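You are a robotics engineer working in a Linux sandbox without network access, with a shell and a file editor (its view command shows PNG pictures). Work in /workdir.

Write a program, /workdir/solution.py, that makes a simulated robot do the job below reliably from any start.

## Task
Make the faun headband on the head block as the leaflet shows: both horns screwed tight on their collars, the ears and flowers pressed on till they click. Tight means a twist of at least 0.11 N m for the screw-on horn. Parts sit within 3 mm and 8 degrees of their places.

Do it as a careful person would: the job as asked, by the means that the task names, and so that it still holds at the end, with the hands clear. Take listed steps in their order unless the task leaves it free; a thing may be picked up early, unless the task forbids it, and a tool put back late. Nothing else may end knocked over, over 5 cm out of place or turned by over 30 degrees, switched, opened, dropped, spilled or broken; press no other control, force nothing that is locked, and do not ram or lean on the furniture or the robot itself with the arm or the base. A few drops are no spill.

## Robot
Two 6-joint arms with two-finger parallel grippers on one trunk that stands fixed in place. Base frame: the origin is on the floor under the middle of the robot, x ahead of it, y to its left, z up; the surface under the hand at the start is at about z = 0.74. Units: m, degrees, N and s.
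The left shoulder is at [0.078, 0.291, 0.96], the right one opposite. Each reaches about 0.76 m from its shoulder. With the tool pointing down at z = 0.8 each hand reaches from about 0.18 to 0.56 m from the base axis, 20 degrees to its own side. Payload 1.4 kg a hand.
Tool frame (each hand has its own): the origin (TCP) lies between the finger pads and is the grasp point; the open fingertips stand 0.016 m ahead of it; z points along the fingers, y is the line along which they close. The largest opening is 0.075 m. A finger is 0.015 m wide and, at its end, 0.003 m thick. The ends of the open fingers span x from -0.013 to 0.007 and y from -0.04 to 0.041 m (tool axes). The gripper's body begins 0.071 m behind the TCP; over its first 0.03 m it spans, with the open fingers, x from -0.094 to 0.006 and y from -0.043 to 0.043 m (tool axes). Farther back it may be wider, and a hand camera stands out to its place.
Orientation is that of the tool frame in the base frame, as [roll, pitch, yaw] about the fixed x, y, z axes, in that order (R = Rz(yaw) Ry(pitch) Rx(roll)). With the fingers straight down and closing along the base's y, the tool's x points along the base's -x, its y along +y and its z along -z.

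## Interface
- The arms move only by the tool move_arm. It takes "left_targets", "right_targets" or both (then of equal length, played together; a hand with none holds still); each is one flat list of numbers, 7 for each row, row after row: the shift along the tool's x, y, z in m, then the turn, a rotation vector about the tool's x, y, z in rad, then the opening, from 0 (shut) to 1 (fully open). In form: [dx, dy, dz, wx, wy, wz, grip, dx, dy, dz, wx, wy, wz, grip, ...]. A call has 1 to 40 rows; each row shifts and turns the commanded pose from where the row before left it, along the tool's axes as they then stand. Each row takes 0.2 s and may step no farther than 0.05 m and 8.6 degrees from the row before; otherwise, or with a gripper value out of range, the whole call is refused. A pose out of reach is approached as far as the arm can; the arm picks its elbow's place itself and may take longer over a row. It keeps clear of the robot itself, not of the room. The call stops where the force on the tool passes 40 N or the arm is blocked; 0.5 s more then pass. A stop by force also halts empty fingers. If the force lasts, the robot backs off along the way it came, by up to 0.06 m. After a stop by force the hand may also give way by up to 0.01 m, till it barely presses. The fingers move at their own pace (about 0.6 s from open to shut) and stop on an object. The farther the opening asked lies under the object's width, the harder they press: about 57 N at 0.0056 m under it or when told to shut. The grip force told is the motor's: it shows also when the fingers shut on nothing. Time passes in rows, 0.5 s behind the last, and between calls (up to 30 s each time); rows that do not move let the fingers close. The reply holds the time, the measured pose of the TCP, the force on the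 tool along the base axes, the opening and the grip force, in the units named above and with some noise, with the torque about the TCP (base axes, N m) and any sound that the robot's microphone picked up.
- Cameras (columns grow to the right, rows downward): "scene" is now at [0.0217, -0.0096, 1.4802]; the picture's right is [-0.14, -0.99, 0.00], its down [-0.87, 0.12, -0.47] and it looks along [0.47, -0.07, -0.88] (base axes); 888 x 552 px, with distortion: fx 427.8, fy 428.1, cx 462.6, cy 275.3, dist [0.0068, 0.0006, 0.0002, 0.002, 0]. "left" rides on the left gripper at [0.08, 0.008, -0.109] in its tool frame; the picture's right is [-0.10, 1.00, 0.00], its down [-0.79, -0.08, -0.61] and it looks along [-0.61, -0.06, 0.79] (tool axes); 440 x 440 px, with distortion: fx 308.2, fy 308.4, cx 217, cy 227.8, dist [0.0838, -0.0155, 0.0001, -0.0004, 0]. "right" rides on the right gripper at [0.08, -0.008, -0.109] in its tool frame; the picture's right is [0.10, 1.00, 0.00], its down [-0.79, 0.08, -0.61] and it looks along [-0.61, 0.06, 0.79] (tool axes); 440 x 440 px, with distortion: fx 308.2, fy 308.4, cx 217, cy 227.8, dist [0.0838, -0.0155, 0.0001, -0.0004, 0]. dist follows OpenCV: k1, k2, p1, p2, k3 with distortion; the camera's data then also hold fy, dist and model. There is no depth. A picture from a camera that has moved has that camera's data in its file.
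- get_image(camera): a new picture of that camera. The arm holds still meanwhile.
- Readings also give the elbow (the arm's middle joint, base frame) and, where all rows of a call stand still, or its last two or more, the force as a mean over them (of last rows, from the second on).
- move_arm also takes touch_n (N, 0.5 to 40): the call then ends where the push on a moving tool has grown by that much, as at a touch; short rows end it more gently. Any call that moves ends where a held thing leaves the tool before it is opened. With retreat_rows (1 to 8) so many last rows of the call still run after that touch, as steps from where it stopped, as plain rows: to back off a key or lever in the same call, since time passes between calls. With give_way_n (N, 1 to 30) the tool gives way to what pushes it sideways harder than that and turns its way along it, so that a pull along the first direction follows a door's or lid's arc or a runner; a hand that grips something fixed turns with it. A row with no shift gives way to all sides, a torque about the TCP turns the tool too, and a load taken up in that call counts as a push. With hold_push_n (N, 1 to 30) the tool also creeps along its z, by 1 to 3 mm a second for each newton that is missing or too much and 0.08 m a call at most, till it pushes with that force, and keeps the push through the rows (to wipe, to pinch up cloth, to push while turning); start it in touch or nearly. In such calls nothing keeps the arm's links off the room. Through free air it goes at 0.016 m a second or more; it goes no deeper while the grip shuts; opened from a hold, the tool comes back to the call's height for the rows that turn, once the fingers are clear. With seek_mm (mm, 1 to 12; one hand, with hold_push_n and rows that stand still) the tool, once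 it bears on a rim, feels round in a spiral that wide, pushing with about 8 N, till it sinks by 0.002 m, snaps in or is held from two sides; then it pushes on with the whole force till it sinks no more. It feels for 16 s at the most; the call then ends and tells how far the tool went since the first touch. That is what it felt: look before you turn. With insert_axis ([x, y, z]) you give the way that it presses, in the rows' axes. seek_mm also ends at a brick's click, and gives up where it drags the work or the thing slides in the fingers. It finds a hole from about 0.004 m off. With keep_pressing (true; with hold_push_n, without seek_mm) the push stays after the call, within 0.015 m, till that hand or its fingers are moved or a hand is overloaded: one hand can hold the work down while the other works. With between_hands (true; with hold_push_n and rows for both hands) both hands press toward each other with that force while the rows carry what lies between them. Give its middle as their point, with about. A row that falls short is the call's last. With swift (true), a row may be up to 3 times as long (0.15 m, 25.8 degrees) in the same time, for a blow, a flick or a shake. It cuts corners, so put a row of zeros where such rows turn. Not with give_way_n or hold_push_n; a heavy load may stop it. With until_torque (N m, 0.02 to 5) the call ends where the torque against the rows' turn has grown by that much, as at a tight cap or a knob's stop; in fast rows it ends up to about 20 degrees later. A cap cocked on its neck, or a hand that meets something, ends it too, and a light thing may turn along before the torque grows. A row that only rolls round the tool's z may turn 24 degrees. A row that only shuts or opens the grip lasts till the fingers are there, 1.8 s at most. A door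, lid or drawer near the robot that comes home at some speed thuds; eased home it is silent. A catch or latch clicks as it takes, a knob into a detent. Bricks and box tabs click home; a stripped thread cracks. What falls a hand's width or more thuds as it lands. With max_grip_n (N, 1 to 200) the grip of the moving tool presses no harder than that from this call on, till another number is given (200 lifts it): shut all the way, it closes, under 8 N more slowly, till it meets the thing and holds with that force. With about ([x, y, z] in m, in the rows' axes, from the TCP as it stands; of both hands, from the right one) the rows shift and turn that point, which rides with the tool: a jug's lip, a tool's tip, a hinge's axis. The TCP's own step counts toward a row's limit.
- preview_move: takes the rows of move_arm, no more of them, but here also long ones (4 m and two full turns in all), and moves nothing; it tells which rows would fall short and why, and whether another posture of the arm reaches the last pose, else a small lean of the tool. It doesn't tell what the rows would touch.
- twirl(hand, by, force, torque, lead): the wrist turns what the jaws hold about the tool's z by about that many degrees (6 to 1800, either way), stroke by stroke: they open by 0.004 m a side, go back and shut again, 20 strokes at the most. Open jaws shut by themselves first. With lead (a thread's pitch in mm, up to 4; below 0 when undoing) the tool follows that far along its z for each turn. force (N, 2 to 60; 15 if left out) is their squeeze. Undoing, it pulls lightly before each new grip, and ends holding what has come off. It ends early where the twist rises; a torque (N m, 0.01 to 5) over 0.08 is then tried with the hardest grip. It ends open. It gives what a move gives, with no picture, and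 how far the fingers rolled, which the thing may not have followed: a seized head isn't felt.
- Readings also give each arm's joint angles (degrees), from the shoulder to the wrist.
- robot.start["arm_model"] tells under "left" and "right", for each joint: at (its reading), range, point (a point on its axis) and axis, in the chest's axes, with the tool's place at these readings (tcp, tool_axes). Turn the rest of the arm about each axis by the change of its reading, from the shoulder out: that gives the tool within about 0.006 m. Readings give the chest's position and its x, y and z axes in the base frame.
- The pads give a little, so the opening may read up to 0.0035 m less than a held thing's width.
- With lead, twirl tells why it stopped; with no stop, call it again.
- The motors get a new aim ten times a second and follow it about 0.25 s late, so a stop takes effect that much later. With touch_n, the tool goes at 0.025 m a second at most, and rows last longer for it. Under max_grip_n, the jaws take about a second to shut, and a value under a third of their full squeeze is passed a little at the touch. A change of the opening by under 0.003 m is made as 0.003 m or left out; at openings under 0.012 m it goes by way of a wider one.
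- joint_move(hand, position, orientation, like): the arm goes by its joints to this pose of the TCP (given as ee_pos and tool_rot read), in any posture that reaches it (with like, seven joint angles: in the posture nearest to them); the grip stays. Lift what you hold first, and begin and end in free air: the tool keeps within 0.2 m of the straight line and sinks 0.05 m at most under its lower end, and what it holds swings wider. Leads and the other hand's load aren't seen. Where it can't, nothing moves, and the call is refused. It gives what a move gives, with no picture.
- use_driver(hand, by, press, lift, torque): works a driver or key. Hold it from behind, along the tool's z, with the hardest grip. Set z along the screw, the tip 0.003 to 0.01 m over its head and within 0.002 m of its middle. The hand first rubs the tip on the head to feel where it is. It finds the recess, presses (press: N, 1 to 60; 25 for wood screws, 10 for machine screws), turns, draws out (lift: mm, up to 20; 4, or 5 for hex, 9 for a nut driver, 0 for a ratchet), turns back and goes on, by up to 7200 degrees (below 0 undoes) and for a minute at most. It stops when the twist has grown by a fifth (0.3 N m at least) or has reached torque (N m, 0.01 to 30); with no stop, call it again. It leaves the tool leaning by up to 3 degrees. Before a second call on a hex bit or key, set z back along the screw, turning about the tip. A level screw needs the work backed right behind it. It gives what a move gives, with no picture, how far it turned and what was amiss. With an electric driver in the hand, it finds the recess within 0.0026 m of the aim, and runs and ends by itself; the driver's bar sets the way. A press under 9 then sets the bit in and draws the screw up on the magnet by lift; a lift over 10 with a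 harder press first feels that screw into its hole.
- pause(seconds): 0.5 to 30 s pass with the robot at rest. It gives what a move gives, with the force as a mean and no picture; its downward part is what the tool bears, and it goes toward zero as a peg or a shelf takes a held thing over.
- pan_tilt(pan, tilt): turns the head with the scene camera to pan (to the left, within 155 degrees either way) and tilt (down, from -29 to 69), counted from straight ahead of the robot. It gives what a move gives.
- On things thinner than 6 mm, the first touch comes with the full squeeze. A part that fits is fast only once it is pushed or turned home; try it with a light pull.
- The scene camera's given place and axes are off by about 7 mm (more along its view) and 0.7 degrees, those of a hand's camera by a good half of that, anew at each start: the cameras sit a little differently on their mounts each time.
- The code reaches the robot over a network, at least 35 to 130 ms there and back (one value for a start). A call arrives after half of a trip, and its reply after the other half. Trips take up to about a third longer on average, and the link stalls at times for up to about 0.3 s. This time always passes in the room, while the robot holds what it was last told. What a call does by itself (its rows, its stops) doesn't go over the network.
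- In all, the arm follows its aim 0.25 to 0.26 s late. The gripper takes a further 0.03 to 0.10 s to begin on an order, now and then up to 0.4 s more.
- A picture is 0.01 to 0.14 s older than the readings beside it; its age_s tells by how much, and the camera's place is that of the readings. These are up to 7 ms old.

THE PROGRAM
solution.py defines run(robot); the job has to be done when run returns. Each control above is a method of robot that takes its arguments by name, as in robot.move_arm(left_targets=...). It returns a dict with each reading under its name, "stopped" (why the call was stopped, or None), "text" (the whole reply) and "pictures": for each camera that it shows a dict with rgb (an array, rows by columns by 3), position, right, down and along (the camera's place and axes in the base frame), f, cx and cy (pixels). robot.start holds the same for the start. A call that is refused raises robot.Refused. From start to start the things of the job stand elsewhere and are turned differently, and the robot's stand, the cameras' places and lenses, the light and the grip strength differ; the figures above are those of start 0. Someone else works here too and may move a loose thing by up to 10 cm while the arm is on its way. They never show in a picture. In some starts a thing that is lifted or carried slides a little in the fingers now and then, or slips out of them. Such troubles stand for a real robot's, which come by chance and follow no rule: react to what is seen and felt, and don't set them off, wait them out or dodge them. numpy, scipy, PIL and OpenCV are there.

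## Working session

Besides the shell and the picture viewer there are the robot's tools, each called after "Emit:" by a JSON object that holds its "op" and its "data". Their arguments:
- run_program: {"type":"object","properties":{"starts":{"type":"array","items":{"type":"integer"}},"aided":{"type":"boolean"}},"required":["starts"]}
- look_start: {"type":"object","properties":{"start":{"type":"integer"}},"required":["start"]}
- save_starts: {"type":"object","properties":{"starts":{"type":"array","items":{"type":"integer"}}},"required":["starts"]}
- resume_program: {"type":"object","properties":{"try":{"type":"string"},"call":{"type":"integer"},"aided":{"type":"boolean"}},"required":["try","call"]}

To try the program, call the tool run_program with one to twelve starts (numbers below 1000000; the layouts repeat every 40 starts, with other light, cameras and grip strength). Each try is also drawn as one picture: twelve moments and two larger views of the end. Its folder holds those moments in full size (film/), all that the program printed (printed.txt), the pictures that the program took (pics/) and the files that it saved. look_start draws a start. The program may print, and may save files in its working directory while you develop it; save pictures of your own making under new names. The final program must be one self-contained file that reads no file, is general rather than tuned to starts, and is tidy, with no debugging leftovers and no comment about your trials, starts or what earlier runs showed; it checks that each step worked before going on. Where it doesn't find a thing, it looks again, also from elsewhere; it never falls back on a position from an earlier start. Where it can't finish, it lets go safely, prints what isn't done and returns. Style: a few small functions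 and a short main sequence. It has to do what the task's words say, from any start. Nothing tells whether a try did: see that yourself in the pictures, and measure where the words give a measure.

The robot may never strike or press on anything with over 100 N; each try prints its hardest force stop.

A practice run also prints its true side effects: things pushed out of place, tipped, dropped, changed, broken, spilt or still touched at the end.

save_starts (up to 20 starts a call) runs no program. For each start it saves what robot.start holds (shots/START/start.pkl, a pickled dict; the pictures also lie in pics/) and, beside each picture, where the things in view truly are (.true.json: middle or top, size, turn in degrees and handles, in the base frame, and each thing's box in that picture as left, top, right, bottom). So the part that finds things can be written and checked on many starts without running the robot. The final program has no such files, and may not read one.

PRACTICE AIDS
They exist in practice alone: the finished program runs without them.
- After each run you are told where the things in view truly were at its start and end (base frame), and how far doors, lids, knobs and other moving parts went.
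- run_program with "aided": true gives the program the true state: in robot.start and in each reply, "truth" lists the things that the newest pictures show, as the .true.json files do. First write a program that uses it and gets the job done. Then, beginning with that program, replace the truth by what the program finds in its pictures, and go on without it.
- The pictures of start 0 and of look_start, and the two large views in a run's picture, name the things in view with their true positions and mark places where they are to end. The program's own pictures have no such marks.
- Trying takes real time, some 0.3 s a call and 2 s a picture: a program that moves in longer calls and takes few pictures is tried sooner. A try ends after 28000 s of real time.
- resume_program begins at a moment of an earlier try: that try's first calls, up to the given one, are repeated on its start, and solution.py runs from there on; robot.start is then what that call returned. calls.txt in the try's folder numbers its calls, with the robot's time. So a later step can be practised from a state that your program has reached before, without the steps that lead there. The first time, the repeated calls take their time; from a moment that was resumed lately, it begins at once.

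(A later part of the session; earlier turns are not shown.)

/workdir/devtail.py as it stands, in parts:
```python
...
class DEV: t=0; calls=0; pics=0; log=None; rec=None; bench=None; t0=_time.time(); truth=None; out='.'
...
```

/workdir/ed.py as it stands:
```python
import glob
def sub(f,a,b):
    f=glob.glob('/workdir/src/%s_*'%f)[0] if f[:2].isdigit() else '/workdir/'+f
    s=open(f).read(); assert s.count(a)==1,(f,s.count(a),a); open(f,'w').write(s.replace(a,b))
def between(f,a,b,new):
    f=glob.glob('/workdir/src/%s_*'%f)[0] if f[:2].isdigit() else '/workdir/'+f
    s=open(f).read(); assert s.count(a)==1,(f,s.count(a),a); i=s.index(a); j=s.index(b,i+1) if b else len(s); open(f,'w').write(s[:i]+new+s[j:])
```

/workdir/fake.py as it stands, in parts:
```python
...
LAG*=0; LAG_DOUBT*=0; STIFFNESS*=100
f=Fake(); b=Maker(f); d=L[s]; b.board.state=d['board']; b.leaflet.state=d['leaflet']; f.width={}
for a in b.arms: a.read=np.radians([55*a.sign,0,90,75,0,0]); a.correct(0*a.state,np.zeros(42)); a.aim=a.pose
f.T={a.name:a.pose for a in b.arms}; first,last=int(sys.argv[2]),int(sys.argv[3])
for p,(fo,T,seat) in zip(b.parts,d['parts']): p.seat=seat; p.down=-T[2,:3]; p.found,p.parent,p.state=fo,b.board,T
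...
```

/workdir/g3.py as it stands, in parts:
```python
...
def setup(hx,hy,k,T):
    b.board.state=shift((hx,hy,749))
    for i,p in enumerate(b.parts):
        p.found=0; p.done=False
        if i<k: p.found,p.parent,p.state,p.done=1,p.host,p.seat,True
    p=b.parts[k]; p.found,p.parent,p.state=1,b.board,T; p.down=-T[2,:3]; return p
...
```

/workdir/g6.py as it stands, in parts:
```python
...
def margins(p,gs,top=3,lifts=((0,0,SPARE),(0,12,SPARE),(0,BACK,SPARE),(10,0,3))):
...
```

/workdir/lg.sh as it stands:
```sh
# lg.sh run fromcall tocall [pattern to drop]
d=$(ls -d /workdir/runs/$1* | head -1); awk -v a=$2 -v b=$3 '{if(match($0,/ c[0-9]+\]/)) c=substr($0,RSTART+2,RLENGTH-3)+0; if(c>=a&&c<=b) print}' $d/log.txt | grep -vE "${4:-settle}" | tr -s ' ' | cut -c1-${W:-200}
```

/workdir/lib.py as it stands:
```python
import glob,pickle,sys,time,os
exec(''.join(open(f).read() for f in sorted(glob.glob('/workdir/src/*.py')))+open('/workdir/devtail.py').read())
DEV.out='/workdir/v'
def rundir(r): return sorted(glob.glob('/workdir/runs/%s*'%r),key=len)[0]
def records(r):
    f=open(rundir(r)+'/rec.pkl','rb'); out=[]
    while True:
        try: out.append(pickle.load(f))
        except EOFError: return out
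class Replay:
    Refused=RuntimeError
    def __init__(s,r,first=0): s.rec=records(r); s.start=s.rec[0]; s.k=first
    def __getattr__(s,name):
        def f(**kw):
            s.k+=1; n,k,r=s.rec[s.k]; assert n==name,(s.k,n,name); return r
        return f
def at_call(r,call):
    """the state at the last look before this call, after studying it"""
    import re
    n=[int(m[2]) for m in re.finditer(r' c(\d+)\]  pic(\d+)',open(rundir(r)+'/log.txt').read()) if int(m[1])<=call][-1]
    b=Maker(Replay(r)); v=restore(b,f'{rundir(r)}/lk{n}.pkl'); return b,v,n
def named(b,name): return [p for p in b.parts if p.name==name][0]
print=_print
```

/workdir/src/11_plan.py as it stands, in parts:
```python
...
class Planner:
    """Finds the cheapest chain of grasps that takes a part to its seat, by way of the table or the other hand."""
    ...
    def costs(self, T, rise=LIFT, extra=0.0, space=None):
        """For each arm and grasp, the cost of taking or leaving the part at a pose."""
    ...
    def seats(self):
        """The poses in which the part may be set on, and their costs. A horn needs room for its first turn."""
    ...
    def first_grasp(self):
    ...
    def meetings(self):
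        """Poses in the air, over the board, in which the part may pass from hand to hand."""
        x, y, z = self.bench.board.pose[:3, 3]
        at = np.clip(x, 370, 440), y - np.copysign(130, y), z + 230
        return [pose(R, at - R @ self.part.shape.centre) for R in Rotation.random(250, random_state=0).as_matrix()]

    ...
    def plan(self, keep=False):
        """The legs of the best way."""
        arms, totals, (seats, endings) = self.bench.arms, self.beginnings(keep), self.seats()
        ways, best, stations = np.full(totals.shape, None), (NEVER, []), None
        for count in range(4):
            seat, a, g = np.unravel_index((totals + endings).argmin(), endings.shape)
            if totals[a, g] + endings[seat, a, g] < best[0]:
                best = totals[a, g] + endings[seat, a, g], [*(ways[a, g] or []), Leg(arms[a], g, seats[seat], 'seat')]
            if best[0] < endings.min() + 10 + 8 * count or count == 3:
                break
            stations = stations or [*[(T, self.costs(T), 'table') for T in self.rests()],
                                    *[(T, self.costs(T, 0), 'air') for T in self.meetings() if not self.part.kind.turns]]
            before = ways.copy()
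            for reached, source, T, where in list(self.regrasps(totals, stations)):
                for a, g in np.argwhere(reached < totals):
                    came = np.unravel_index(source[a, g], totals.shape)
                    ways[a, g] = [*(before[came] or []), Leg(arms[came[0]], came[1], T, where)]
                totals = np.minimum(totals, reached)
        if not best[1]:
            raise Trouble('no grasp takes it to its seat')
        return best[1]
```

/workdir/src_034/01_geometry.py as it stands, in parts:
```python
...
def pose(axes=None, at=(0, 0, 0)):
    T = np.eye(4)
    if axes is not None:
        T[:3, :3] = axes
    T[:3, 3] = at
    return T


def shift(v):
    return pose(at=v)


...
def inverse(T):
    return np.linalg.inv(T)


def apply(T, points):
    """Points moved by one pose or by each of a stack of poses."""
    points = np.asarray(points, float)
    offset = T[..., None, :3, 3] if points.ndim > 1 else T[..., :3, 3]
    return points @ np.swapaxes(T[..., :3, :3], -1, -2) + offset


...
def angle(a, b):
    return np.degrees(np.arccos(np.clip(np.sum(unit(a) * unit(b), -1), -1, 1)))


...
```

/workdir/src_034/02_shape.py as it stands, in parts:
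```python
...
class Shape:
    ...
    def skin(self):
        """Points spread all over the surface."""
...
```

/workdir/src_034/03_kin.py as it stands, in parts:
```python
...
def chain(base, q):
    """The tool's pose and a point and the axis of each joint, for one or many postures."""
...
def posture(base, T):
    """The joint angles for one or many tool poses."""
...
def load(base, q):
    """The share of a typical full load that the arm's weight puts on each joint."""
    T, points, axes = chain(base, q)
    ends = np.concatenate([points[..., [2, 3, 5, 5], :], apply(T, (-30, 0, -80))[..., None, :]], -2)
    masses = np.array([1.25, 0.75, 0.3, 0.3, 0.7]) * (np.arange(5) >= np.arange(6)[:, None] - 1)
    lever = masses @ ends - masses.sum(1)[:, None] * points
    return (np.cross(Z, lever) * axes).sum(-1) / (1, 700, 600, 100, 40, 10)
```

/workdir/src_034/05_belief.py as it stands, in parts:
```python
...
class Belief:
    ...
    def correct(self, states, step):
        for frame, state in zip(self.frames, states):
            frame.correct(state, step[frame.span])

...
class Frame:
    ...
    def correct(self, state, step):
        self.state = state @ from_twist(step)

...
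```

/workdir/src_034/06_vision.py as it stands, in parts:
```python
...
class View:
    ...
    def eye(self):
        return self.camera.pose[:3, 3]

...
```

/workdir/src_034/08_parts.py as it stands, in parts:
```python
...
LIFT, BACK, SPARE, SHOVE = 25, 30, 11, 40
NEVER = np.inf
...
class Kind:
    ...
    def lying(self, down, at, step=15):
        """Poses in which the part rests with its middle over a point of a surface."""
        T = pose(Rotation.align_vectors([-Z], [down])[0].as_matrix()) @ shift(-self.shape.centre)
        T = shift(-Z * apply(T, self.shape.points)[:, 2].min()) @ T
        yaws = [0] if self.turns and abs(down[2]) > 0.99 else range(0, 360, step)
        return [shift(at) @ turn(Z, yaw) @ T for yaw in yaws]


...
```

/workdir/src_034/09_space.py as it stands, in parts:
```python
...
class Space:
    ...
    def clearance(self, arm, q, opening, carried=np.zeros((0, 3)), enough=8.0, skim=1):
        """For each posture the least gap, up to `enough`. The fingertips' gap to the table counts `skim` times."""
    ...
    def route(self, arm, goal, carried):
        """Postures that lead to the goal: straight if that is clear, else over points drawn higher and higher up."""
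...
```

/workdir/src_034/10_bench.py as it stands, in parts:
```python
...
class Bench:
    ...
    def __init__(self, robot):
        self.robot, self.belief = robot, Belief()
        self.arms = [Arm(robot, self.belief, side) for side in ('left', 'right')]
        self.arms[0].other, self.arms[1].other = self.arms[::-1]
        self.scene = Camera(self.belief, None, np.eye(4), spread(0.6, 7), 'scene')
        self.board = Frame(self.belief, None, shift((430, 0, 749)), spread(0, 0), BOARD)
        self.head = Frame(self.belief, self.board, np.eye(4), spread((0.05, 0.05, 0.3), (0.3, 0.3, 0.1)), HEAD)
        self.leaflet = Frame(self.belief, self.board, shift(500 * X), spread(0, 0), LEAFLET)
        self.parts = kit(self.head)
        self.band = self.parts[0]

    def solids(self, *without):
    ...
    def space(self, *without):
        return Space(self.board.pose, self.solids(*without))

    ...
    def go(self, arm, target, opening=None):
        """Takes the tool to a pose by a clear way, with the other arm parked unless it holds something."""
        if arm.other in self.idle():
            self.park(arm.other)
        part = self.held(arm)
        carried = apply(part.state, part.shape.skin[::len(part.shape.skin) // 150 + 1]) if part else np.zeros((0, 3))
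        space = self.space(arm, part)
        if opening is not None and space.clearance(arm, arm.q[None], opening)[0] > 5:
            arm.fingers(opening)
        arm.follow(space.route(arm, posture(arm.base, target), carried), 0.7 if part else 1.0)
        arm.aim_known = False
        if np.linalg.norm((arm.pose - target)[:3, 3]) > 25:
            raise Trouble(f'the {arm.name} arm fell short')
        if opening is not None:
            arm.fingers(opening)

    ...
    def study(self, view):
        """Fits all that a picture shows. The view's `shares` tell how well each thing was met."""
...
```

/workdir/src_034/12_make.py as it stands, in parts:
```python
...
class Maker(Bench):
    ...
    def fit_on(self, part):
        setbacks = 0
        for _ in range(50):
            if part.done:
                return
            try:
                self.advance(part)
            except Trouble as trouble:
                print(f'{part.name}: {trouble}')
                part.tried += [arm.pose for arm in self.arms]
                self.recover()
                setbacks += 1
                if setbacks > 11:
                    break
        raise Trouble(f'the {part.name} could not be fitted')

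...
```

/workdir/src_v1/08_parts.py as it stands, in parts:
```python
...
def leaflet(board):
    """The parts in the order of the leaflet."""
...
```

```bash
cd /workdir && export OMP_NUM_THREADS=1 && cat > g9.py <<'E'
from g3 import *
for k in map(int,sys.argv[1:]):
    p=b.parts[k]; g=p.kind.grasps
    for w in np.unique(g.widths): print(p.name,w,np.unique(np.degrees(np.arccos(g.tools[g.widths==w][:,2,2].clip(-1,1))).round()))
    for down in p.kind.downs:
        T=p.kind.lying(down,(-40,-300,0))[0]; p=setup(480,75,k,T); t=time.time()
        try:
            P=Planner(b,p); r=P.plan(); s=' | '.join(f'{l.arm.name} w{P.grasps.widths[l.grasp]} {np.degrees(np.arccos(P.grasps.tools[l.grasp][2,2])):.0f} {l.where} tilt {angle(l.end[:3,2],Z):.0f}' for l in r)
        except Trouble as e: s=e
        print(p.name,round(angle(T[:3,2],Z)),s,round(time.time()-t),flush=True)
E
python g9.py 7 11 > v/g3a.txt & python g9.py 9 12 > v/g3b.txt; wait; cat v/g3a.txt v/g3b.txt; python - <<'E'
from lib import *
b,v,n=at_call('034_start44',1087); p=named(b,'sunflower'); print(n,p.centre,p.pose[:3,2]); P=Planner(b,p)
s,e=P.seats(); print('end',np.sort(e.ravel())[:5],(e<NEVER).sum(),[(a,round(np.degrees(np.arccos(P.grasps.tools[g][2,2])))) for a,g in np.argwhere(e[0]<NEVER)])
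c=P.costs(p.pose); print('begin',{(int(a),float(P.grasps.widths[g]),round(np.degrees(np.arccos(P.grasps.tools[g][2,2])))) for a,g in np.argwhere(c<NEVER)})
E
```

```text
left pink rose 13.0 [  0.  15.  30.  45.  60.  75.  90. 105.]
left pink rose 23.9 [90.]
left pink rose 27.0 [  0.  15.  30.  45.  60.  75.  90. 105. 120. 135. 150. 165. 180.]
left pink rose 0 left w27.0 135 seat tilt 0 2
left pink rose 63 right w27.0 120 seat tilt 0 2
left pink rose 90 right w27.0 105 seat tilt 0 2
left pink rose 137 right w27.0 45 table tilt 90 | right w27.0 120 seat tilt 0 3
left pink rose 180 no grasp takes it to its seat 5
sunflower 13.0 [  0.  15.  30.  45.  60.  75.  90. 105.]
sunflower 22.8 [90.]
sunflower 27.0 [  0.  15.  30.  45.  60.  75.  90. 105. 120. 135. 150. 165. 180.]
sunflower 0 right w27.0 135 seat tilt 0 1
sunflower 63 right w27.0 120 seat tilt 0 1
sunflower 90 right w27.0 105 seat tilt 0 1
sunflower 137 right w27.0 45 table tilt 90 | right w27.0 105 seat tilt 0 3
sunflower 180 no grasp takes it to its seat 3
left daisy 13.0 [  0.  15.  30.  45.  60.  75.  90. 105.]
left daisy 22.8 [90.]
left daisy 27.0 [  0.  15.  30.  45.  60.  75.  90. 105. 120. 135. 150. 165. 180.]
left daisy 0 right w27.0 135 seat tilt 0 3
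left daisy 63 right w27.0 105 seat tilt 0 3
left daisy 90 right w27.0 90 seat tilt 0 3
left daisy 137 right w27.0 45 table tilt 90 | right w27.0 105 seat tilt 0 5
left daisy 180 no grasp takes it to its seat 5
red rose 13.0 [  0.  15.  30.  45.  60.  75.  90. 105.]
red rose 23.9 [90.]
red rose 27.0 [  0.  15.  30.  45.  60.  75.  90. 105. 120. 135. 150. 165. 180.]
red rose 0 right w27.0 135 seat tilt 0 2
red rose 63 right w27.0 120 seat tilt 0 2
red rose 90 right w27.0 105 seat tilt 0 2
red rose 137 right w27.0 45 table tilt 90 | right w27.0 120 seat tilt 0 4
red rose 180 no grasp takes it to its seat 3
318 [ 417.32 -155.68  757.19] [ 0.01  0.01 -1.  ]
end [2.9 2.9 2.9 2.9 2.9] 168 [(np.int64(0), 105), (np.int64(0), 120), (np.int64(0), 135), (np.int64(0), 150), (np.int64(1), 105), (np.int64(1), 120), (np.int64(1), 135)]
begin {(0, 13.0, 30), (1, 13.0, 0), (1, 13.0, 45), (0, 13.0, 45), (1, 13.0, 15), (1, 13.0, 30)}
```

```bash
cd /workdir && export OMP_NUM_THREADS=1 && python - <<'E'
import re,glob,collections
C=collections.defaultdict(list)
for f in sorted(glob.glob('runs/0[23][0-9]_start*/log.txt')):
    for m in re.finditer(r"adopt \[\('([a-z ]*(?:rose|daisy|sunflower))', ([-\d.]+), ([-\d.]+), ([-\d.]+), (\d+)\)\] missing .* top ([\d.]+)",open(f).read()):
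        if int(m[5])>20: C['rose' if 'rose' in m[1] else 'daisy'].append((int(m[5]),f[5:8]+f[14:-8]))
for k,v in C.items(): print(k,sorted(x for x,_ in v)); print([x for x in v if x[0]>100])
E
grep -E "adopt" runs/034_start44/log.txt | grep sunfl | cut -c1-110 | tail -24; grep -hE "PLAN.*(rose|daisy|sunflower).* air" runs/02[3-6]_start*/log.txt | cut -c1-170 | head -20
```

```text
daisy [57, 57, 58, 58, 58, 58, 58, 59, 59, 59, 59, 59, 60, 60, 60, 60, 62, 64, 65, 65, 65, 65, 65, 75, 81, 83, 83, 83, 85, 86, 86, 86, 87, 87, 87, 87, 87, 87, 87, 87, 87, 87, 88, 88, 88, 88, 90, 90, 90, 92, 92, 94, 100, 116, 132, 135, 136, 136, 136, 136, 137, 138, 153, 168, 172, 173, 174, 174, 175, 175, 175, 176, 178, 178, 178, 178, 178, 178, 179, 179, 179, 179, 179, 179, 179, 179]
[(135, '02016'), (137, '0234'), (172, '0234'), (132, '02518'), (136, '02518'), (138, '0254'), (174, '0254'), (136, '02616'), (153, '02616'), (136, '02620'), (116, '03232'), (179, '03444'), (178, '03444'), (178, '03444'), (179, '03444'), (175, '03444'), (179, '03444'), (175, '03444'), (136, '03444'), (179, '03444'), (175, '03444'), (179, '03444'), (179, '03444'), (173, '03444'), (179, '03444'), (168, '03444'), (179, '03444'), (178, '03444'), (176, '03444'), (178, '03444'), (178, '03444'), (178, '03444'), (174, '03444')]
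rose [58, 59, 60, 60, 61, 61, 61, 61, 61, 61, 61, 62, 62, 64, 64, 65, 66, 75, 81, 85, 87, 87, 88, 88, 88, 89, 89, 89, 90, 90, 91, 91, 91, 91, 91, 91, 91, 92]
[]
[2624.2 c1087]  adopt [('sunflower', 417.0, -155.0, 757.0, 178)] missing [] top 0.49
[2677.0 c1112]  adopt [('sunflower', 417.0, -153.0, 757.0, 179)] missing [] top 0.46
[2718.8 c1132]  adopt [('sunflower', 419.0, -152.0, 758.0, 175)] missing [] top 0.5
[2761.1 c1149]  adopt [('sunflower', 437.0, -160.0, 757.0, 179)] missing [] top 0.5
[2790.5 c1161]  adopt [('sunflower', 436.0, -159.0, 758.0, 175)] missing [] top 0.48
[2834.7 c1181]  adopt [] missing ['sunflower'] top 0.08
[2840.5 c1183]  adopt [] missing ['sunflower'] top 0
[2840.5 c1183]  adopt [('sunflower', 435.0, -188.0, 760.0, 136)] missing [] top 0.54
[2851.3 c1187]  adopt [('sunflower', 435.0, -188.0, 757.0, 179)] missing [] top 0.42
[2897.4 c1213]  adopt [('sunflower', 417.0, -156.0, 758.0, 175)] missing [] top 0.48
[2954.8 c1239]  adopt [('sunflower', 417.0, -154.0, 758.0, 179)] missing [] top 0.51
[3006.7 c1264]  adopt [('sunflower', 417.0, -154.0, 757.0, 179)] missing [] top 0.47
[3054.4 c1286]  adopt [('sunflower', 437.0, -169.0, 758.0, 173)] missing [] top 0.51
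[3110.4 c1311]  adopt [('sunflower', 420.0, -154.0, 757.0, 179)] missing [] top 0.49
[3153.8 c1331]  adopt [('sunflower', 428.0, -168.0, 758.0, 168)] missing [] top 0.48
[3208.5 c1352]  adopt [('sunflower', 446.0, -166.0, 757.0, 179)] missing [] top 0.48
[3258.9 c1377]  adopt [('sunflower', 421.0, -154.0, 757.0, 178)] missing [] top 0.48
[3315.1 c1403]  adopt [('sunflower', 419.0, -152.0, 758.0, 176)] missing [] top 0.45
[3369.0 c1428]  adopt [('sunflower', 416.0, -155.0, 757.0, 178)] missing [] top 0.49
[3418.1 c1453]  adopt [('sunflower', 418.0, -152.0, 758.0, 178)] missing [] top 0.46
[3468.0 c1478]  adopt [('sunflower', 417.0, -155.0, 757.0, 178)] missing [] top 0.38
[3524.6 c1504]  adopt [('sunflower', 417.0, -152.0, 758.0, 174)] missing [] top 0.48
[3584.7 c1530]  adopt [('sunflower', 420.0, -152.0, 758.0, 90)] missing [] top 0.54
[3631.2 c1555]  adopt [('sunflower', 372.0, -234.0, 758.0, 86)] missing [] top 0.58
[1176.1 c457] PLAN sunflower left w27 [ 0.05  0.41 -0.91] air | right w13 [-0.43  0.25  0.87] air | left w27 [-0.43 -0.25 -0.87] seat 180
[1262.2 c537] PLAN sunflower right w13 [0.25 0.43 0.87] air | left w27 [-0.61  0.35 -0.71] seat 120
[2651.7 c1201] PLAN sunflower left w13 [-0.  0.  1.] air | right w27 [ 0.75  0.43 -0.5 ] seat -30
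[2687.3 c1215] PLAN sunflower left w13 [-0.01 -0.01  1.  ] air | right w27 [ 0.75  0.43 -0.5 ] seat -30
[2838.3 c1163] PLAN right daisy right w27 [ 0.57 -0.65 -0.5 ] air | left w13 [-0.43 -0.75  0.5 ] air | right w27 [-0.48  0.13 -0.87] seat 150
[2871.6 c1168] PLAN right daisy left w13 [-0.43 -0.75  0.5 ] air | right w27 [-0.48  0.13 -0.87] seat 150
[2177.4 c899] PLAN left pink rose left w27 [ 0.97 -0.   -0.26] air | right w13 [-0.   -0.26  0.97] air | left w27 [ 0.87 -0.   -0.5 ] seat -75
[2224.0 c913] PLAN left pink rose left w27 [ 0.97 -0.03 -0.25] air | right w13 [-0.   -0.26  0.97] air | left w27 [ 0.87 -0.   -0.5 ] seat -75
[2257.1 c918] PLAN left pink rose right w13 [-0.   -0.26  0.97] air | left w27 [ 0.87 -0.   -0.5 ] seat -75
[2311.4 c938] PLAN left pink rose right w13 [ 0.05 -0.17  0.98] air | left w27 [ 0.87 -0.   -0.5 ] seat -75
[2290.2 c919] PLAN right pink rose right w27 [ 0.97 -0.    0.26] air | left w13 [-0.71  0.    0.71] air | right w27 [-0.25 -0.93 -0.26] seat 180
[2327.1 c931] PLAN right pink rose right w27 [ 0.98 -0.    0.21] air | left w13 [-0.71  0.    0.71] air | right w27 [-0.25 -0.93 -0.26] seat 180
[2380.7 c938] PLAN right pink rose right w27 [ 0.97 -0.03  0.23] air | left w13 [-0.71  0.    0.71] air | right w27 [-0.25 -0.93 -0.26] seat 180
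[2431.2 c945] PLAN right pink rose right w27 [ 0.98 -0.02  0.21] air | left w13 [-0.71  0.    0.71] air | right w27 [ 0.07  0.25 -0.97] seat 15
[2482.3 c952] PLAN right pink rose right w27 [ 0.97 -0.    0.23] air | left w13 [-0.5   0.    0.87] air | right w27 [ 0.   -0.97 -0.26] seat 165
[2514.3 c957] PLAN right pink rose left w27 [-0.87  0.    0.5 ] air | right w13 [ 0.71 -0.    0.71] air | left w27 [ 0.22  0.84 -0.5 ] seat -75
[2565.0 c975] PLAN right pink rose right w27 [ 1.   -0.    0.07] air | left w13 [-0.5   0.    0.87] air | right w27 [ 0.   -0.87 -0.5 ] seat 165
[2620.9 c983] PLAN right pink rose right w27 [0.95 0.03 0.31] air | left w13 [-0.71  0.    0.71] air | right w27 [ 0.   -0.87 -0.5 ] seat 165
[2654.5 c988] PLAN right pink rose left w27 [-0.87  0.    0.5 ] air | right w13 [ 0.71 -0.    0.71] air | left w27 [ 0.22  0.84 -0.5 ] seat -75
[2704.8 c1006] PLAN right pink rose right w27 [ 1.   -0.01  0.05] air | left w13 [-0.5   0.    0.87] air | right w27 [ 0.   -0.87 -0.5 ] seat 165
```

```bash
cd /workdir && export OMP_NUM_THREADS=1 && python - <<'E'
from ed import *
sub('11',"""        \"\"\"Poses in the air, over the board, in which the part may pass from hand to hand.\"\"\"
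""","""        \"\"\"Poses in the air in which the part may pass from hand to hand. A flower needs that only if it is upside down.\"\"\"
        if self.part.kind.turns and self.part.pose[2, 2] > -0.5:
            return []
""")
sub('11',"for T in self.meetings() if not self.part.kind.turns]]","for T in self.meetings()]]")
E
python g9.py 7 > v/g3a.txt & python g9.py 11 > v/g3b.txt; wait; tail -n2 v/g3a.txt v/g3b.txt
cat > g10.py <<'E'
from lib import *
for run,call,name in (('034_start46',91,'left collar'),('034_start45',1230,'left ear'),('034_start40',813,'')):
    b,v,n=at_call(run,call); b.study(v); arm=b.arms[0]; p=name and named(b,name); carried=np.zeros((0,3))
    if not name: goal=np.radians([55,0,90,75,0,0]); sp=b.space(arm)
    else:
        o=b.arms[1]; o.read=np.radians([-55,0,90,75,0,0]); o.correct(o.state,np.zeros(42))
        if p.parent is arm:
            end=Planner(b,p).plan(keep=True)[0].end; goal=posture(arm.base,shift(LIFT*Z)@end@inverse(p.state)); carried=apply(p.state,p.shape.skin[::len(p.shape.skin)//150+1]); sp=b.space(arm,p)
        else:
            a,tool,w=Planner(b,p).first_grasp(); goal=posture(arm.base,p.pose@tool@shift(-BACK*Z)); sp=b.space(arm); print(a.name,p.centre); arm.opening=w+SPARE
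    print(run,np.degrees(arm.q),np.degrees(goal),arm.opening,sp.clearance(arm,np.array([arm.q,goal]),arm.opening,carried,25),arm.pose[:3,3],chain(arm.base,goal)[0][:3,2:].T, np.degrees(b.arms[1].q))
    try: print(len(sp.route(arm,goal,carried)))
    except Trouble as e: print(e)
    for q in (arm.q,goal):
        T=chain(arm.base,q)[0]
        print(' up',sp.clearance(arm,posture(arm.base,np.array([shift(h*Z)@T for h in range(0,200,20)])),arm.opening,carried,25).round(),' back',sp.clearance(arm,posture(arm.base,np.array([T@shift(-h*Z) for h in range(0,200,20)])),arm.opening,carried,25).round())
E
python g10.py
```

```text
==> v/g3a.txt <==
left pink rose 137 right w27.0 45 table tilt 90 | right w27.0 120 seat tilt 0 19
left pink rose 180 right w13.0 45 air tilt 69 | left w27.0 120 seat tilt 0 17

==> v/g3b.txt <==
sunflower 137 right w27.0 45 table tilt 90 | right w27.0 105 seat tilt 0 19
sunflower 180 right w13.0 45 air tilt 69 | left w27.0 135 seat tilt 0 16
right [ 229.   -237.51  755.03]
034_start46 [-63.19  63.18  50.75  48.98  24.06  17.46] [-64.41  85.94  13.76  95.04  13.75 -46.19] 51 [19.52 -2.33] [ 250.   -199.63  801.05] [[  -0.32    0.12   -0.94]
 [ 189.71 -133.97  783.74]] [-56.2    0.51  90.17  77.77   2.25  -1.4 ]
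39
 up [20. 21. 25. 25. 25. 25. 25. 25. 25. 25.]  back [20. 15. 14. 18. 25. 25. 25. 25. 25. 25.]
 up [-2.  6.  5.  4.  2.  3. 18. 25. 25. 25.]  back [-2.  3. 10.  7.  9. 15. 21. 25. 25. 25.]
034_start45 [-13.88  13.31 141.82  35.96  -3.06  16.52] [-72.37  71.95  40.82  67.78 -22.62 100.33] 34.9 [10.46 25.  ] [211.58 284.57 792.94] [[   0.36    0.12   -0.92]
 [ 318.41 -169.84  791.25]] [-57.08   0.48  90.51  77.21   0.51   0.62]
the left arm finds no clear way
 up [10.  7.  9.  7.  7. 13. 14. 17. 23. 24.]  back [10.  5.  8. 13. 16. 23. 24. 25. 25. 25.]
 up [25. 25. 25. 25. 25. 25. 25. 25. 25. 25.]  back [25. 19. 12. 14. 12.  8.  4.  0. -3. -7.]
034_start40 [-66.94  66.97  79.75 -60.53 -65.28  65.87] [55.  0. 90. 75.  0.  0.] 45.900000000000006 [25. 25.] [ 432.07 -145.58  880.55] [[   0.15    0.21   -0.97]
 [ 223.39  533.21 1040.5 ]] [ 13.34  33.9   63.38  78.9  -14.46 102.93]
the left arm finds no clear way
 up [25. 22. 22. 11. -2. -3. -4. -3. -4. -3.]  back [ 25.   9.  -7. -21. -31. -33. -35. -38. -43. -51.]
 up [25. 25. 25. 25. 25. 23.  8.  6.  7.  8.]  back [25. 25. 25. 25. 25. 25. 15.  5. 12. 14.]
```

```bash
cd /workdir && export OMP_NUM_THREADS=1 && cat > g10.py <<'E'
from lib import *
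for run,call,name in (('034_start46',96,'left collar'),('034_start46',105,'left collar'),):
    b,v,n=at_call(run,call); arm=b.arms[0]; p=name and named(b,name); carried=np.zeros((0,3))
    for o in b.arms: o.read=np.radians([55*o.sign,0,90,75,0,0]); o.correct(o.state,np.zeros(42))
    a,tool,w=Planner(b,p).first_grasp(); goal=posture(arm.base,p.pose@tool@shift(-BACK*Z)); sp=b.space(arm); print(n,a.name,p.centre,p.pose[:3,2]); arm.opening=w+SPARE
    print(run,np.degrees(arm.q),np.degrees(goal),arm.opening,sp.clearance(arm,np.array([arm.q,goal]),arm.opening,carried,25),arm.pose[:3,3],chain(arm.base,goal)[0][:3].T)
    try: print(len(sp.route(arm,goal,carried)))
    except Trouble as e: print(e)
    for q in (goal,):
        T=chain(arm.base,q)[0]
        print(' up',sp.clearance(arm,posture(arm.base,np.array([shift(h*Z)@T for h in range(0,200,20)])),arm.opening,carried,25).round(),' back',sp.clearance(arm,posture(arm.base,np.array([T@shift(-h*Z) for h in range(0,200,20)])),arm.opening,carried,25).round())
E
python g10.py; W=200 sh lg.sh 034_start45 1157 1231 "zzz" | cut -c1-210 | head -50
```

```text
37 left [ 228.5  -238.09  751.07] [-0.39  0.04  0.92]
034_start46 [52.26  0.42 89.51 73.91 -3.21  0.28] [-62.55  63.56  56.83  46.98  41.    90.2 ] 51 [25.    7.33] [ 230.72  536.27 1041.37] [[   0.74    0.22   -0.64]
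 [   0.45   -0.87    0.22]
 [  -0.51   -0.45   -0.74]
 [ 245.26 -221.44  782.46]]
the left arm finds no clear way
 up [  7.  -7. -10.  -1.  12.  25.  25.  25.  25.  25.]  back [  7. -10. -23. -12.  -1.   3.  10.  20.  23.  25.]
39 left [ 228.83 -238.97  750.81] [-0.39  0.03  0.92]
034_start46 [52.43  0.41 89.59 73.88 -3.2   0.29] [-62.63  63.35  57.32  46.14  40.81  89.39] 51 [25.    7.07] [ 229.96  536.66 1041.11] [[   0.74    0.22   -0.64]
 [   0.46   -0.86    0.22]
 [  -0.5    -0.45   -0.74]
 [ 245.39 -222.16  782.22]]
the left arm finds no clear way
 up [  7.  -7. -10.  -1.  12.  25.  25.  25.  25.  25.]  back [  7. -10. -24. -12.  -2.   2.  10.  20.  24.  25.]
[2147.8 c1157] pic218 left fix [ 0. -0. 0.1 -0.2 -0.1 -0. ] head:0.98 board:0.90 Lear:0.85
[2147.8 c1157] adopt [('left ear', 218.0, 288.0, 753.0, 89)] missing [] top 0.81
[2147.8 c1157] TOUCH left ear left 37 [-0.22 -0.24 0.94 -0.97 0.08 -0.21]
[2166.2 c1160] pic219 left fix [-0. 0. 0.1 -0.1 0.1 0.1] board:0.94 Lear:0.95
[2166.2 c1160] settle left True 0 [-0.91 1.58 1.08] [-1. 1.7 0.3]
[2169.3 c1163] pic220 left fix [-0.1 0. 0. -0.1 0.3 -0.2] board:0.95 Lear:0.87
[2176.3 c1168] settle left False 5 [ 0.42 -0.29 -2.27] [-0.5 -0.3 -0. ]
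[2182.5 c1169] fingers left (0, 30) -> 18.9 27.5
[2185.5 c1171] PRINT left ear: the fingers missed it ['pick_up', 'grab', 'pinch']
[2195.7 c1175] pic221 left fix [ 0.1 -0. 0. -0.2 -0.3 -0. ] head:1.00 board:0.98 Lear:0.27
[2198.4 c1177] pic222 left fix [ 0.1 0.1 0.1 0.7 -0.2 0. ] head:1.00 board:0.93 Lear:0.26
[2198.4 c1177] adopt [('left ear', 215.0, 287.0, 753.0, 88)] missing [] top 0.88
[2198.4 c1177] TOUCH left ear left 37 [-0.22 -0.45 0.86 -0.97 0.1 -0.2 ]
[2216.1 c1180] pic223 left fix [ 0. 0.1 0.1 0. -0.1 0.2] board:0.92 Lear:0.97
[2216.1 c1180] settle left True 0 [1.73 1.31 1.84] [-2.1 0.4 0.1]
[2219.2 c1183] pic224 left fix [-0.1 0. 0.1 -0.1 0.2 -0.1] board:0.93 Lear:0.93
[2226.2 c1188] settle left False 5 [-0.88 0.18 -1.43] [-0.3 0.3 0.3]
[2227.8 c1189] TEXT move_arm stopped in row 1 (left hand): the force on the tool passed its limit at 40 N (the readings are from after the stop); the commanded pose is now the measured one ['stopped i
[2229.3 c1191] fingers left (0, 30) -> 25.8 5.9
[2232.2 c1193] PRINT left ear: the fingers missed it ['pick_up', 'grab', 'pinch']
[2242.3 c1197] pic225 left fix [ 0. -0.1 0. -0.6 0.2 -0.5] head:1.00 board:0.97 Lear:0.71
[2244.9 c1199] pic226 left fix [ 0. 0.1 -0.1 0.4 0.2 -0.2] head:1.00 board:0.86 Lear:0.72
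[2244.9 c1199] adopt [('left ear', 213.0, 286.0, 753.0, 89)] missing [] top 0.9
[2244.9 c1199] TOUCH left ear left 37 [-0.22 -0.45 0.86 -0.97 0.1 -0.2 ]
[2263.0 c1202] pic227 left fix [-0. 0. 0.1 0. 0. 0.1] board:0.97 Lear:0.96
[2263.0 c1202] settle left True 0 [1.22 1.32 1.52] [-1.3 0.6 0.3]
[2266.0 c1205] pic228 left fix [-0. 0. 0. -0. 0.2 -0.1] board:0.97 Lear:0.87
[2273.1 c1210] settle left False 5 [-2.53 0.4 -2.42] [-0.6 -1.1 -0.2]
[2278.6 c1211] fingers left (0, 30) -> 22.9 27.1
[2281.6 c1213] PRINT left ear: the fingers missed it ['pick_up', 'grab', 'pinch']
[2291.5 c1217] pic229 left fix [-0. -0.1 0.1 -0.4 0.1 -0.3] head:1.00 board:0.98 Lear:0.50
[2294.2 c1219] pic230 left fix [ 0.1 -0. -0.2 -0.3 0.1 -0.2] head:1.00 board:0.98 Lear:0.73 Lpink rose:0.22
[2294.2 c1219] adopt [('left ear', 211.0, 286.0, 753.0, 80)] missing [] top 0.88
[2294.2 c1219] TOUCH left ear left 37 [-0.16 -0.68 0.71 -0.95 -0.1 -0.3 ]
[2313.7 c1222] pic231 left fix [ 0.1 0.2 0. 1. -0.5 0.3] board:0.92 Lear:0.63 Rpink rose:1.00
[2313.7 c1222] settle left True 0 [ 0.48 -0.53 0.32] [ 0.5 -0.2 0.4]
[2316.9 c1225] pic232 left fix [-0. -0.1 -0. -0.4 0.1 -0.2] head:1.00 board:0.17 Lear:0.33
[2320.1 c1227] settle left True 2 [-0.22 0.04 -0.13] [-0.1 -0.5 0.3]
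[2321.4 c1228] fingers left (0, 30) -> 34.9 28.8
[2323.4 c1230] pic233 left fix [ 0.1 0.2 -0. 0.9 -0.6 0.3] board:0.85 Lear:0.50
[2323.4 c1230] GRABBED left ear left [-0.4 0.8 -0.5 -2.2 0.9 0.8]
[2323.4 c1230] PLAN left ear left w37 [-0.94 -0.1 -0.32] table | right w22 [-0.97 -0.26 0. ] air | left w37 [ 0.5 -0.77 -0.4 ] seat 0
[2323.4 c1230] PRINT left ear: the left arm finds no clear way ['carry', 'set_down', 'go', 'route']
[2350.9 c1231] PLAN left ear left w37 [-0.94 -0.1 -0.32] table | right w22 [-0.97 -0.26 0. ] air | left w37 [ 0.5 -0.77 -0.4 ] seat 0
```

```bash
cd /workdir && export OMP_NUM_THREADS=1 && python - <<'E'
from ed import *
sub('10',"        self.band = self.parts[0]\n","        self.band, self.target = self.parts[0], np.eye(4)\n")
sub('10',"""unless it holds something.\"\"\"
""","""unless it holds something.\"\"\"
        self.target = target
""")
sub('12',"part.tried += [arm.pose for arm in self.arms]","part.tried += [self.target, *(arm.pose for arm in self.arms)]")
sub('12',"setbacks > 11","setbacks > 15")
s=open('fake.py').read()
s=s.replace("f.width={}\n","f.width={}\nif len(sys.argv)>4: b.board.state=shift((int(sys.argv[4]),int(sys.argv[5]),749)); DEV.out+='_'.join(sys.argv[3:]); os.makedirs(DEV.out,exist_ok=True); s=sys.argv[1:]\n",1)
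open('fake.py','w').write(s)
E
(for xy in "530 125" "530 -75" "545 75" "480 -125" "530 -125"; do python fake.py 2 0 12 $xy; done > v/g3a.txt 2>&1 &
for xy in "330 25" "318 -75" "330 -125" "330 75" "580 25"; do python fake.py 2 0 12 $xy; done > v/g3b.txt 2>&1; wait) ; cat v/g3a.txt v/g3b.txt | uniq -c | cut -c1-250
```

```text
Still running in the background as job /tmp/bash_jobs.1000/a9a3ca142ed9 (pid 10214).
```

```bash
cd /workdir && cat v/g3a.txt v/g3b.txt | uniq -c | cut -c1-250
```

```text
      1 hea76 col136 col78 hor229 hor219 ear286 ear190 pin97 pin90 left daisy: nowhere
     15 left daisy: nowhere
      1 ['2', '0', '12', '530', '125'] FAILED the left daisy could not be fitted
      1 dai11 dai83 sun92 red104 | ['2', '0', '12', '530', '125'] t 1729 looks 241 cpu 235
      1 hea77 col76 col81 hor221 hor225 ear136 ear189 pin96 pin91 left daisy: nowhere
     15 left daisy: nowhere
      1 ['2', '0', '12', '530', '-75'] FAILED the left daisy could not be fitted
      1 dai11 dai94 sun104 red95 | ['2', '0', '12', '530', '-75'] t 1533 looks 220 cpu 165
      1 hea76 col77 col83 hor241 hor222 ear230 ear235 pin98 pin89 left daisy: nowhere
     15 left daisy: nowhere
      1 ['2', '0', '12', '545', '75'] FAILED the left daisy could not be fitted
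      1 dai10 dai86 sun96 red158 | ['2', '0', '12', '545', '75'] t 1738 looks 244 cpu 221
      1 hea74 col84 col82 hor224 hor225 ear134 ear193 pin99 pin93 left daisy: nowhere
     15 left daisy: nowhere
      1 ['2', '0', '12', '480', '-125'] FAILED the left daisy could not be fitted
      1 dai11 dai94 sun103 red95 | ['2', '0', '12', '480', '-125'] t 1547 looks 221 cpu 178
      1 hea75 col81 col80 hor225 hor226 left ear: no hand reaches it
      1 ear179 ear276 pin88 pin92 left daisy: nowhere
     15 left daisy: nowhere
      1 ['2', '0', '12', '530', '-125'] FAILED the left daisy could not be fitted
      1 dai11 dai88 sun100 red98 | ['2', '0', '12', '530', '-125'] t 1659 looks 233 cpu 192
      1 hea73 col78 col81 hor250 hor169 ear257 ear232 pin106 pin89 left daisy: nowhere
     15 left daisy: nowhere
      1 ['2', '0', '12', '330', '25'] FAILED the left daisy could not be fitted
      1 dai11 right daisy: no hand reaches it
     15 right daisy: no hand reaches it
      1 ['2', '0', '12', '330', '25'] FAILED the right daisy could not be fitted
      1 dai360 sun85 red108 | ['2', '0', '12', '330', '25'] t 1937 looks 258 cpu 383
      1 hea74 col81 col82 hor265 hor207 ear203 ear198 pin119 pin90 left daisy: nowhere
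     15 left daisy: nowhere
      1 ['2', '0', '12', '318', '-75'] FAILED the left daisy could not be fitted
      1 dai12 right daisy: no hand reaches it
     15 right daisy: no hand reaches it
      1 ['2', '0', '12', '318', '-75'] FAILED the right daisy could not be fitted
      1 dai407 sun81 red94 | ['2', '0', '12', '318', '-75'] t 1952 looks 250 cpu 364
      1 hea86 col80 col80 hor268 right horn: there is no room to turn it
     15 right horn: there is no room to turn it
      1 ['2', '0', '12', '330', '-125'] FAILED the right horn could not be fitted
      1 hor144 ear169 ear195 pin102 pin98 left daisy: nowhere
     15 left daisy: nowhere
      1 ['2', '0', '12', '330', '-125'] FAILED the left daisy could not be fitted
      1 dai12 dai106 sun96 red97 | ['2', '0', '12', '330', '-125'] t 1571 looks 225 cpu 246
      1 hea75 col93 col81 hor253 hor168 ear197 ear143 pin101 pin83 left daisy: nowhere
     15 left daisy: nowhere
      1 ['2', '0', '12', '330', '75'] FAILED the left daisy could not be fitted
      1 dai11 
```

```bash
cd /workdir && export OMP_NUM_THREADS=1 && cat > g11.py <<'E'
from g6 import *
for case,lf,x in pickle.load(open(f'v/hard{sys.argv[1]}.pkl','rb'))[::2]:
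    b.leaflet.state=lf; p=setup(*case)
    if p.noun in ('horn','ear'): continue
    out=[]
    for band in (1,0):
        for o in b.parts[:case[2]]: o.found=band
        r=margins(p,p.kind.askew,1); out+=[r[0][:4] if r else None]
    print(*case[:2],p.noun,apply(p.state,p.shape.centre).round(),round(angle(p.pose[:3,2],Z)),round(lf[0,3]),*[o and f'{o[0]:.0f} {o[2]} {o[3]}' for o in out],sep=' | ',flush=True)
E
python g11.py 480 > v/g3c.txt & python g11.py 330 > v/g3d.txt; wait; cat v/g3c.txt v/g3d.txt; tail -5 v/g3b.txt | uniq | cut -c1-200
```

```text
480 | -25 | collar | [125.   0.   3.] | 1 | 218 | -2 things [-0.0, -13.0, -65.0, 15.0] | -2 things [-0.0, -13.0, -65.0, 15.0]
480 | -75 | collar | [140.  40.   3.] | 25 | 209 | -1 things [-0.0, -13.0, -65.0, 15.0] | -1 things [-0.0, -13.0, -65.0, 15.0]
480 | 125 | pink rose | [215. -80.   2.] | 61 | 193 | -20 things limb6 | -7 leaflet [-15.0, -3.0, -8.0, 4.0]
530 | 125 | collar | [125.   0.   5.] | 0 | 192 | -10 things [-8.0, -32.0, -77.0, 24.0] | -10 things [-8.0, -32.0, -77.0, 24.0]
530 | 75 | collar | [126.   0.   4.] | 0 | 207 | -17 things [-44.0, -32.0, -77.0, 24.0] | -17 things [-44.0, -32.0, -77.0, 24.0]
530 | -75 | collar | [126.  -0.   3.] | 1 | 204 | -17 things [-8.0, 32.0, -77.0, 24.0] | -17 things [-8.0, 32.0, -77.0, 24.0]
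530 | 75 | collar | [125. -40.   3.] | 1 | 218 | -16 things [-44.0, -32.0, -77.0, 24.0] | -16 things [-44.0, -32.0, -77.0, 24.0]
530 | 75 | collar | [ 140. -120.    3.] | 25 | 209 | 1 table [86.0, 0.0, -120.0, 30.0] | 1 table [86.0, 0.0, -120.0, 30.0]
530 | 25 | red rose | [116.  -0.  12.] | 0 | 207 | -9 things [-8.0, 32.0, -77.0, 24.0] | -9 things [-8.0, 32.0, -77.0, 24.0]
530 | -75 | daisy | [113.  -0.   8.] | 3 | 173 | -10 things [86.0, 0.0, -120.0, 30.0] | -10 things [86.0, 0.0, -120.0, 30.0]
530 | 125 | pink rose | [228.   0.   2.] | 63 | 218 | None | None
530 | -75 | pink rose | [152.  40.   5.] | 92 | 214 | None | -20 things [86.0, 0.0, -120.0, 30.0]
330 | 75 | collar | [-138.   -0.    3.] | 28 | 208 | -5 things [-44.0, 32.0, -77.0, 24.0] | -5 things [-44.0, 32.0, -77.0, 24.0]
330 | -75 | collar | [-144.   -0.    3.] | 24 | 165 | -6 stand [1.0, 11.0, -49.0, 12.0] | -6 stand [1.0, 11.0, -49.0, 12.0]
330 | 75 | collar | [-124.    0.    6.] | 4 | 185 | -4 things [-0.0, 13.0, -65.0, 15.0] | -3 table [-85.0, 13.0, -65.0, 15.0]
330 | -75 | collar | [-138.  -40.    3.] | 28 | 208 | -2 stand [-0.0, -13.0, -65.0, 15.0] | 1 stand [1.0, -11.0, -49.0, 12.0]
330 | 75 | daisy | [-146.   -0.    3.] | 3 | 208 | -5 stand [-8.0, -32.0, -77.0, 24.0] | -5 stand [-8.0, -32.0, -77.0, 24.0]
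330 | 25 | pink rose | [-126.   -0.    3.] | 2 | 165 | -4 stand [-8.0, -32.0, -77.0, 24.0] | -2 things [-8.0, 32.0, -77.0, 24.0]
330 | 75 | daisy | [-131.    0.   12.] | 3 | 213 | -3 stand [-8.0, -32.0, -77.0, 24.0] | -2 stand [-78.0, 32.0, -77.0, 24.0]
330 | -75 | red rose | [-134.  -40.   11.] | 1 | 165 | -3 stand [-8.0, -32.0, -77.0, 24.0] | 11 things [-8.0, 32.0, -77.0, 24.0]
330 | 125 | daisy | [-117.   40.   12.] | 2 | 208 | -3 stand [-8.0, 32.0, -77.0, 24.0] | 13 things [-8.0, -32.0, -77.0, 24.0]
330 | 75 | sunflower | [-196.  120.    2.] | 177 | 207 | -16 stand [1.0, 11.0, -49.0, 12.0] | -12 stand [2.0, -8.0, -35.0, 9.0]
right daisy: no hand reaches it
['2', '0', '12', '330', '75'] FAILED the right daisy could not be fitted
dai347 sun84 red108 | ['2', '0', '12', '330', '75'] t 1781 looks 238 cpu 338
hea74 col78 col80 hor223 hor223 
```

```bash
cd /workdir && export OMP_NUM_THREADS=1 && grep -l preview_move runs/*/calls.txt | while read f; do echo $f $(grep -c preview_move $f); done; ls runs/018_start8 runs/019_start8 | grep -v "^lk\|^o0" | head -40; grep -l preview_move *.py; tail -3 runs/019_start8/log.txt | cut -c1-400
```

```text
runs/022_start0/calls.txt 760
runs/018_start8:
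calls.txt
ck45.pkl
ck80.pkl
film.png
log.txt
printed.txt
rec.pkl
solution.py

runs/019_start8:
calls.txt
film.png
log.txt
printed.txt
rec.pkl
solution.py
views.pkl
[ 221.0 c100]  pic46 right fix [-0.1 -0.   0.1 -0.4  0.4 -0.2] board:1.00 Rhorn:0.67 Rear:0.95 red rose:1.00
[ 225.0 c102]  pic47 right fix [-0.1 -0.1 -0.1 -0.6  0.9  0.2] board:0.97 Rear:0.96 Rpink rose:0.90 red rose:1.00
[ 228.5 c104]  pic48 right fix [ 0.1 -0.2  0.2  0.1 -0.4 -0.1] board:0.85 Rcollar:0.99 Rear:0.89 Rpink rose:0.92 red rose:0.92
```

```bash
cd /workdir && export OMP_NUM_THREADS=1 && tail -32 runs/022_start0/solution.py | cut -c1-260; head -c 2500 runs/022_start0/printed.txt; ls runs/022_start0 | head; python - <<'E'
from lib import *
import collections,re
R=[r for r in records('022')[1:] if r[0]=='preview_move']
print(collections.Counter(re.sub(r'[-\d.]+','#',r[2]['text'] if isinstance(r[2],dict) else r[2])[:260] for r in R).most_common(5))
E
```

```text
def print(*a,**k):
    if 'file' in k: return _print(*a,**k)
    say('PRINT',*a,[f.name for f in _tb.extract_tb(__import__('sys').exc_info()[2]) if f.name!='new'][2:]); _print(*a)
def run(robot):
    b=Maker(Spy(robot)); dice=np.random.default_rng(1); out=[]
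    for arm in b.arms:
        arm.take_aim(); arm.follow([np.r_[arm.q[0], np.radians([0, 90, 75]), arm.q[4:]]]); b.park(arm)
    space=Space(shift((430,0,749)),[(STAND,np.eye(4)),(HEAD,shift((2000,0,0)))])
    def probe(arm,goal,tag):
        q0=posture(arm.base,arm.aim); qs=np.linspace(q0,goal,13)[1:]; last=arm.aim; rows=[]
        for T in chain(arm.base,qs)[0]:
            st=to_twist(inverse(last)@T); last=T; rows+=[*st[3:]/1000,*st[:3],1.0]
        try: text=robot.preview_move(**{arm.name+'_targets':[float(x) for x in rows]})['text']
        except robot.Refused as e: text='REFUSED '+str(e)
        out.append((tag,arm.name,qs,arm.other.read.copy(),text))
    def target(arm,low,high,ok):
        while True:
            T=shift(dice.uniform(low,high))@downward(dice.uniform(-150,150),dice.uniform(-20,90),dice.uniform(-120,120)); q=posture(arm.base,T)
            if arm.slack(q)>4 and ok(q): return q
    for k in range(500):
        arm=b.arms[k%2]
        probe(arm,target(arm,(170,-400,755),(420,400,950),lambda q:-3<space.clearance(arm,q[None],40,enough=80,skim=1000)[0]<70 and Space(shift((430,0,0)),[(STAND,np.eye(4)),(HEAD,shift((2000,0,0)))]).clearance(arm,q[None],40,enough=80)[0]<70),'body')
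    L,R=b.arms
    for T in (shift((400,-30,1010))@downward(-40,30),shift((420,20,1030))@downward(-70,75),shift((380,60,1020))@downward(0,10,40)):
        q=posture(L.base,T)
        if L.slack(q)<3: say('skip'); continue
        L.follow([q]); other=Space(shift(-500*Z),L.solids([L.q]))
        for k in range(130):
            probe(R,target(R,(250,-300,850),(600,250,1200),lambda q:0<other.clearance(R,q[None],75,enough=100)[0]<80),'arm')
    b.park(L)
    _pk.dump(out,open('probe.pkl','wb'))
    for o in out[:4]: _print(o[-1])
every row is in reach
every row is in reach
every row is in reach
every row is in reach
calls.txt
film.png
log.txt
printed.txt
probe.pkl
rec.pkl
solution.py
[]
```

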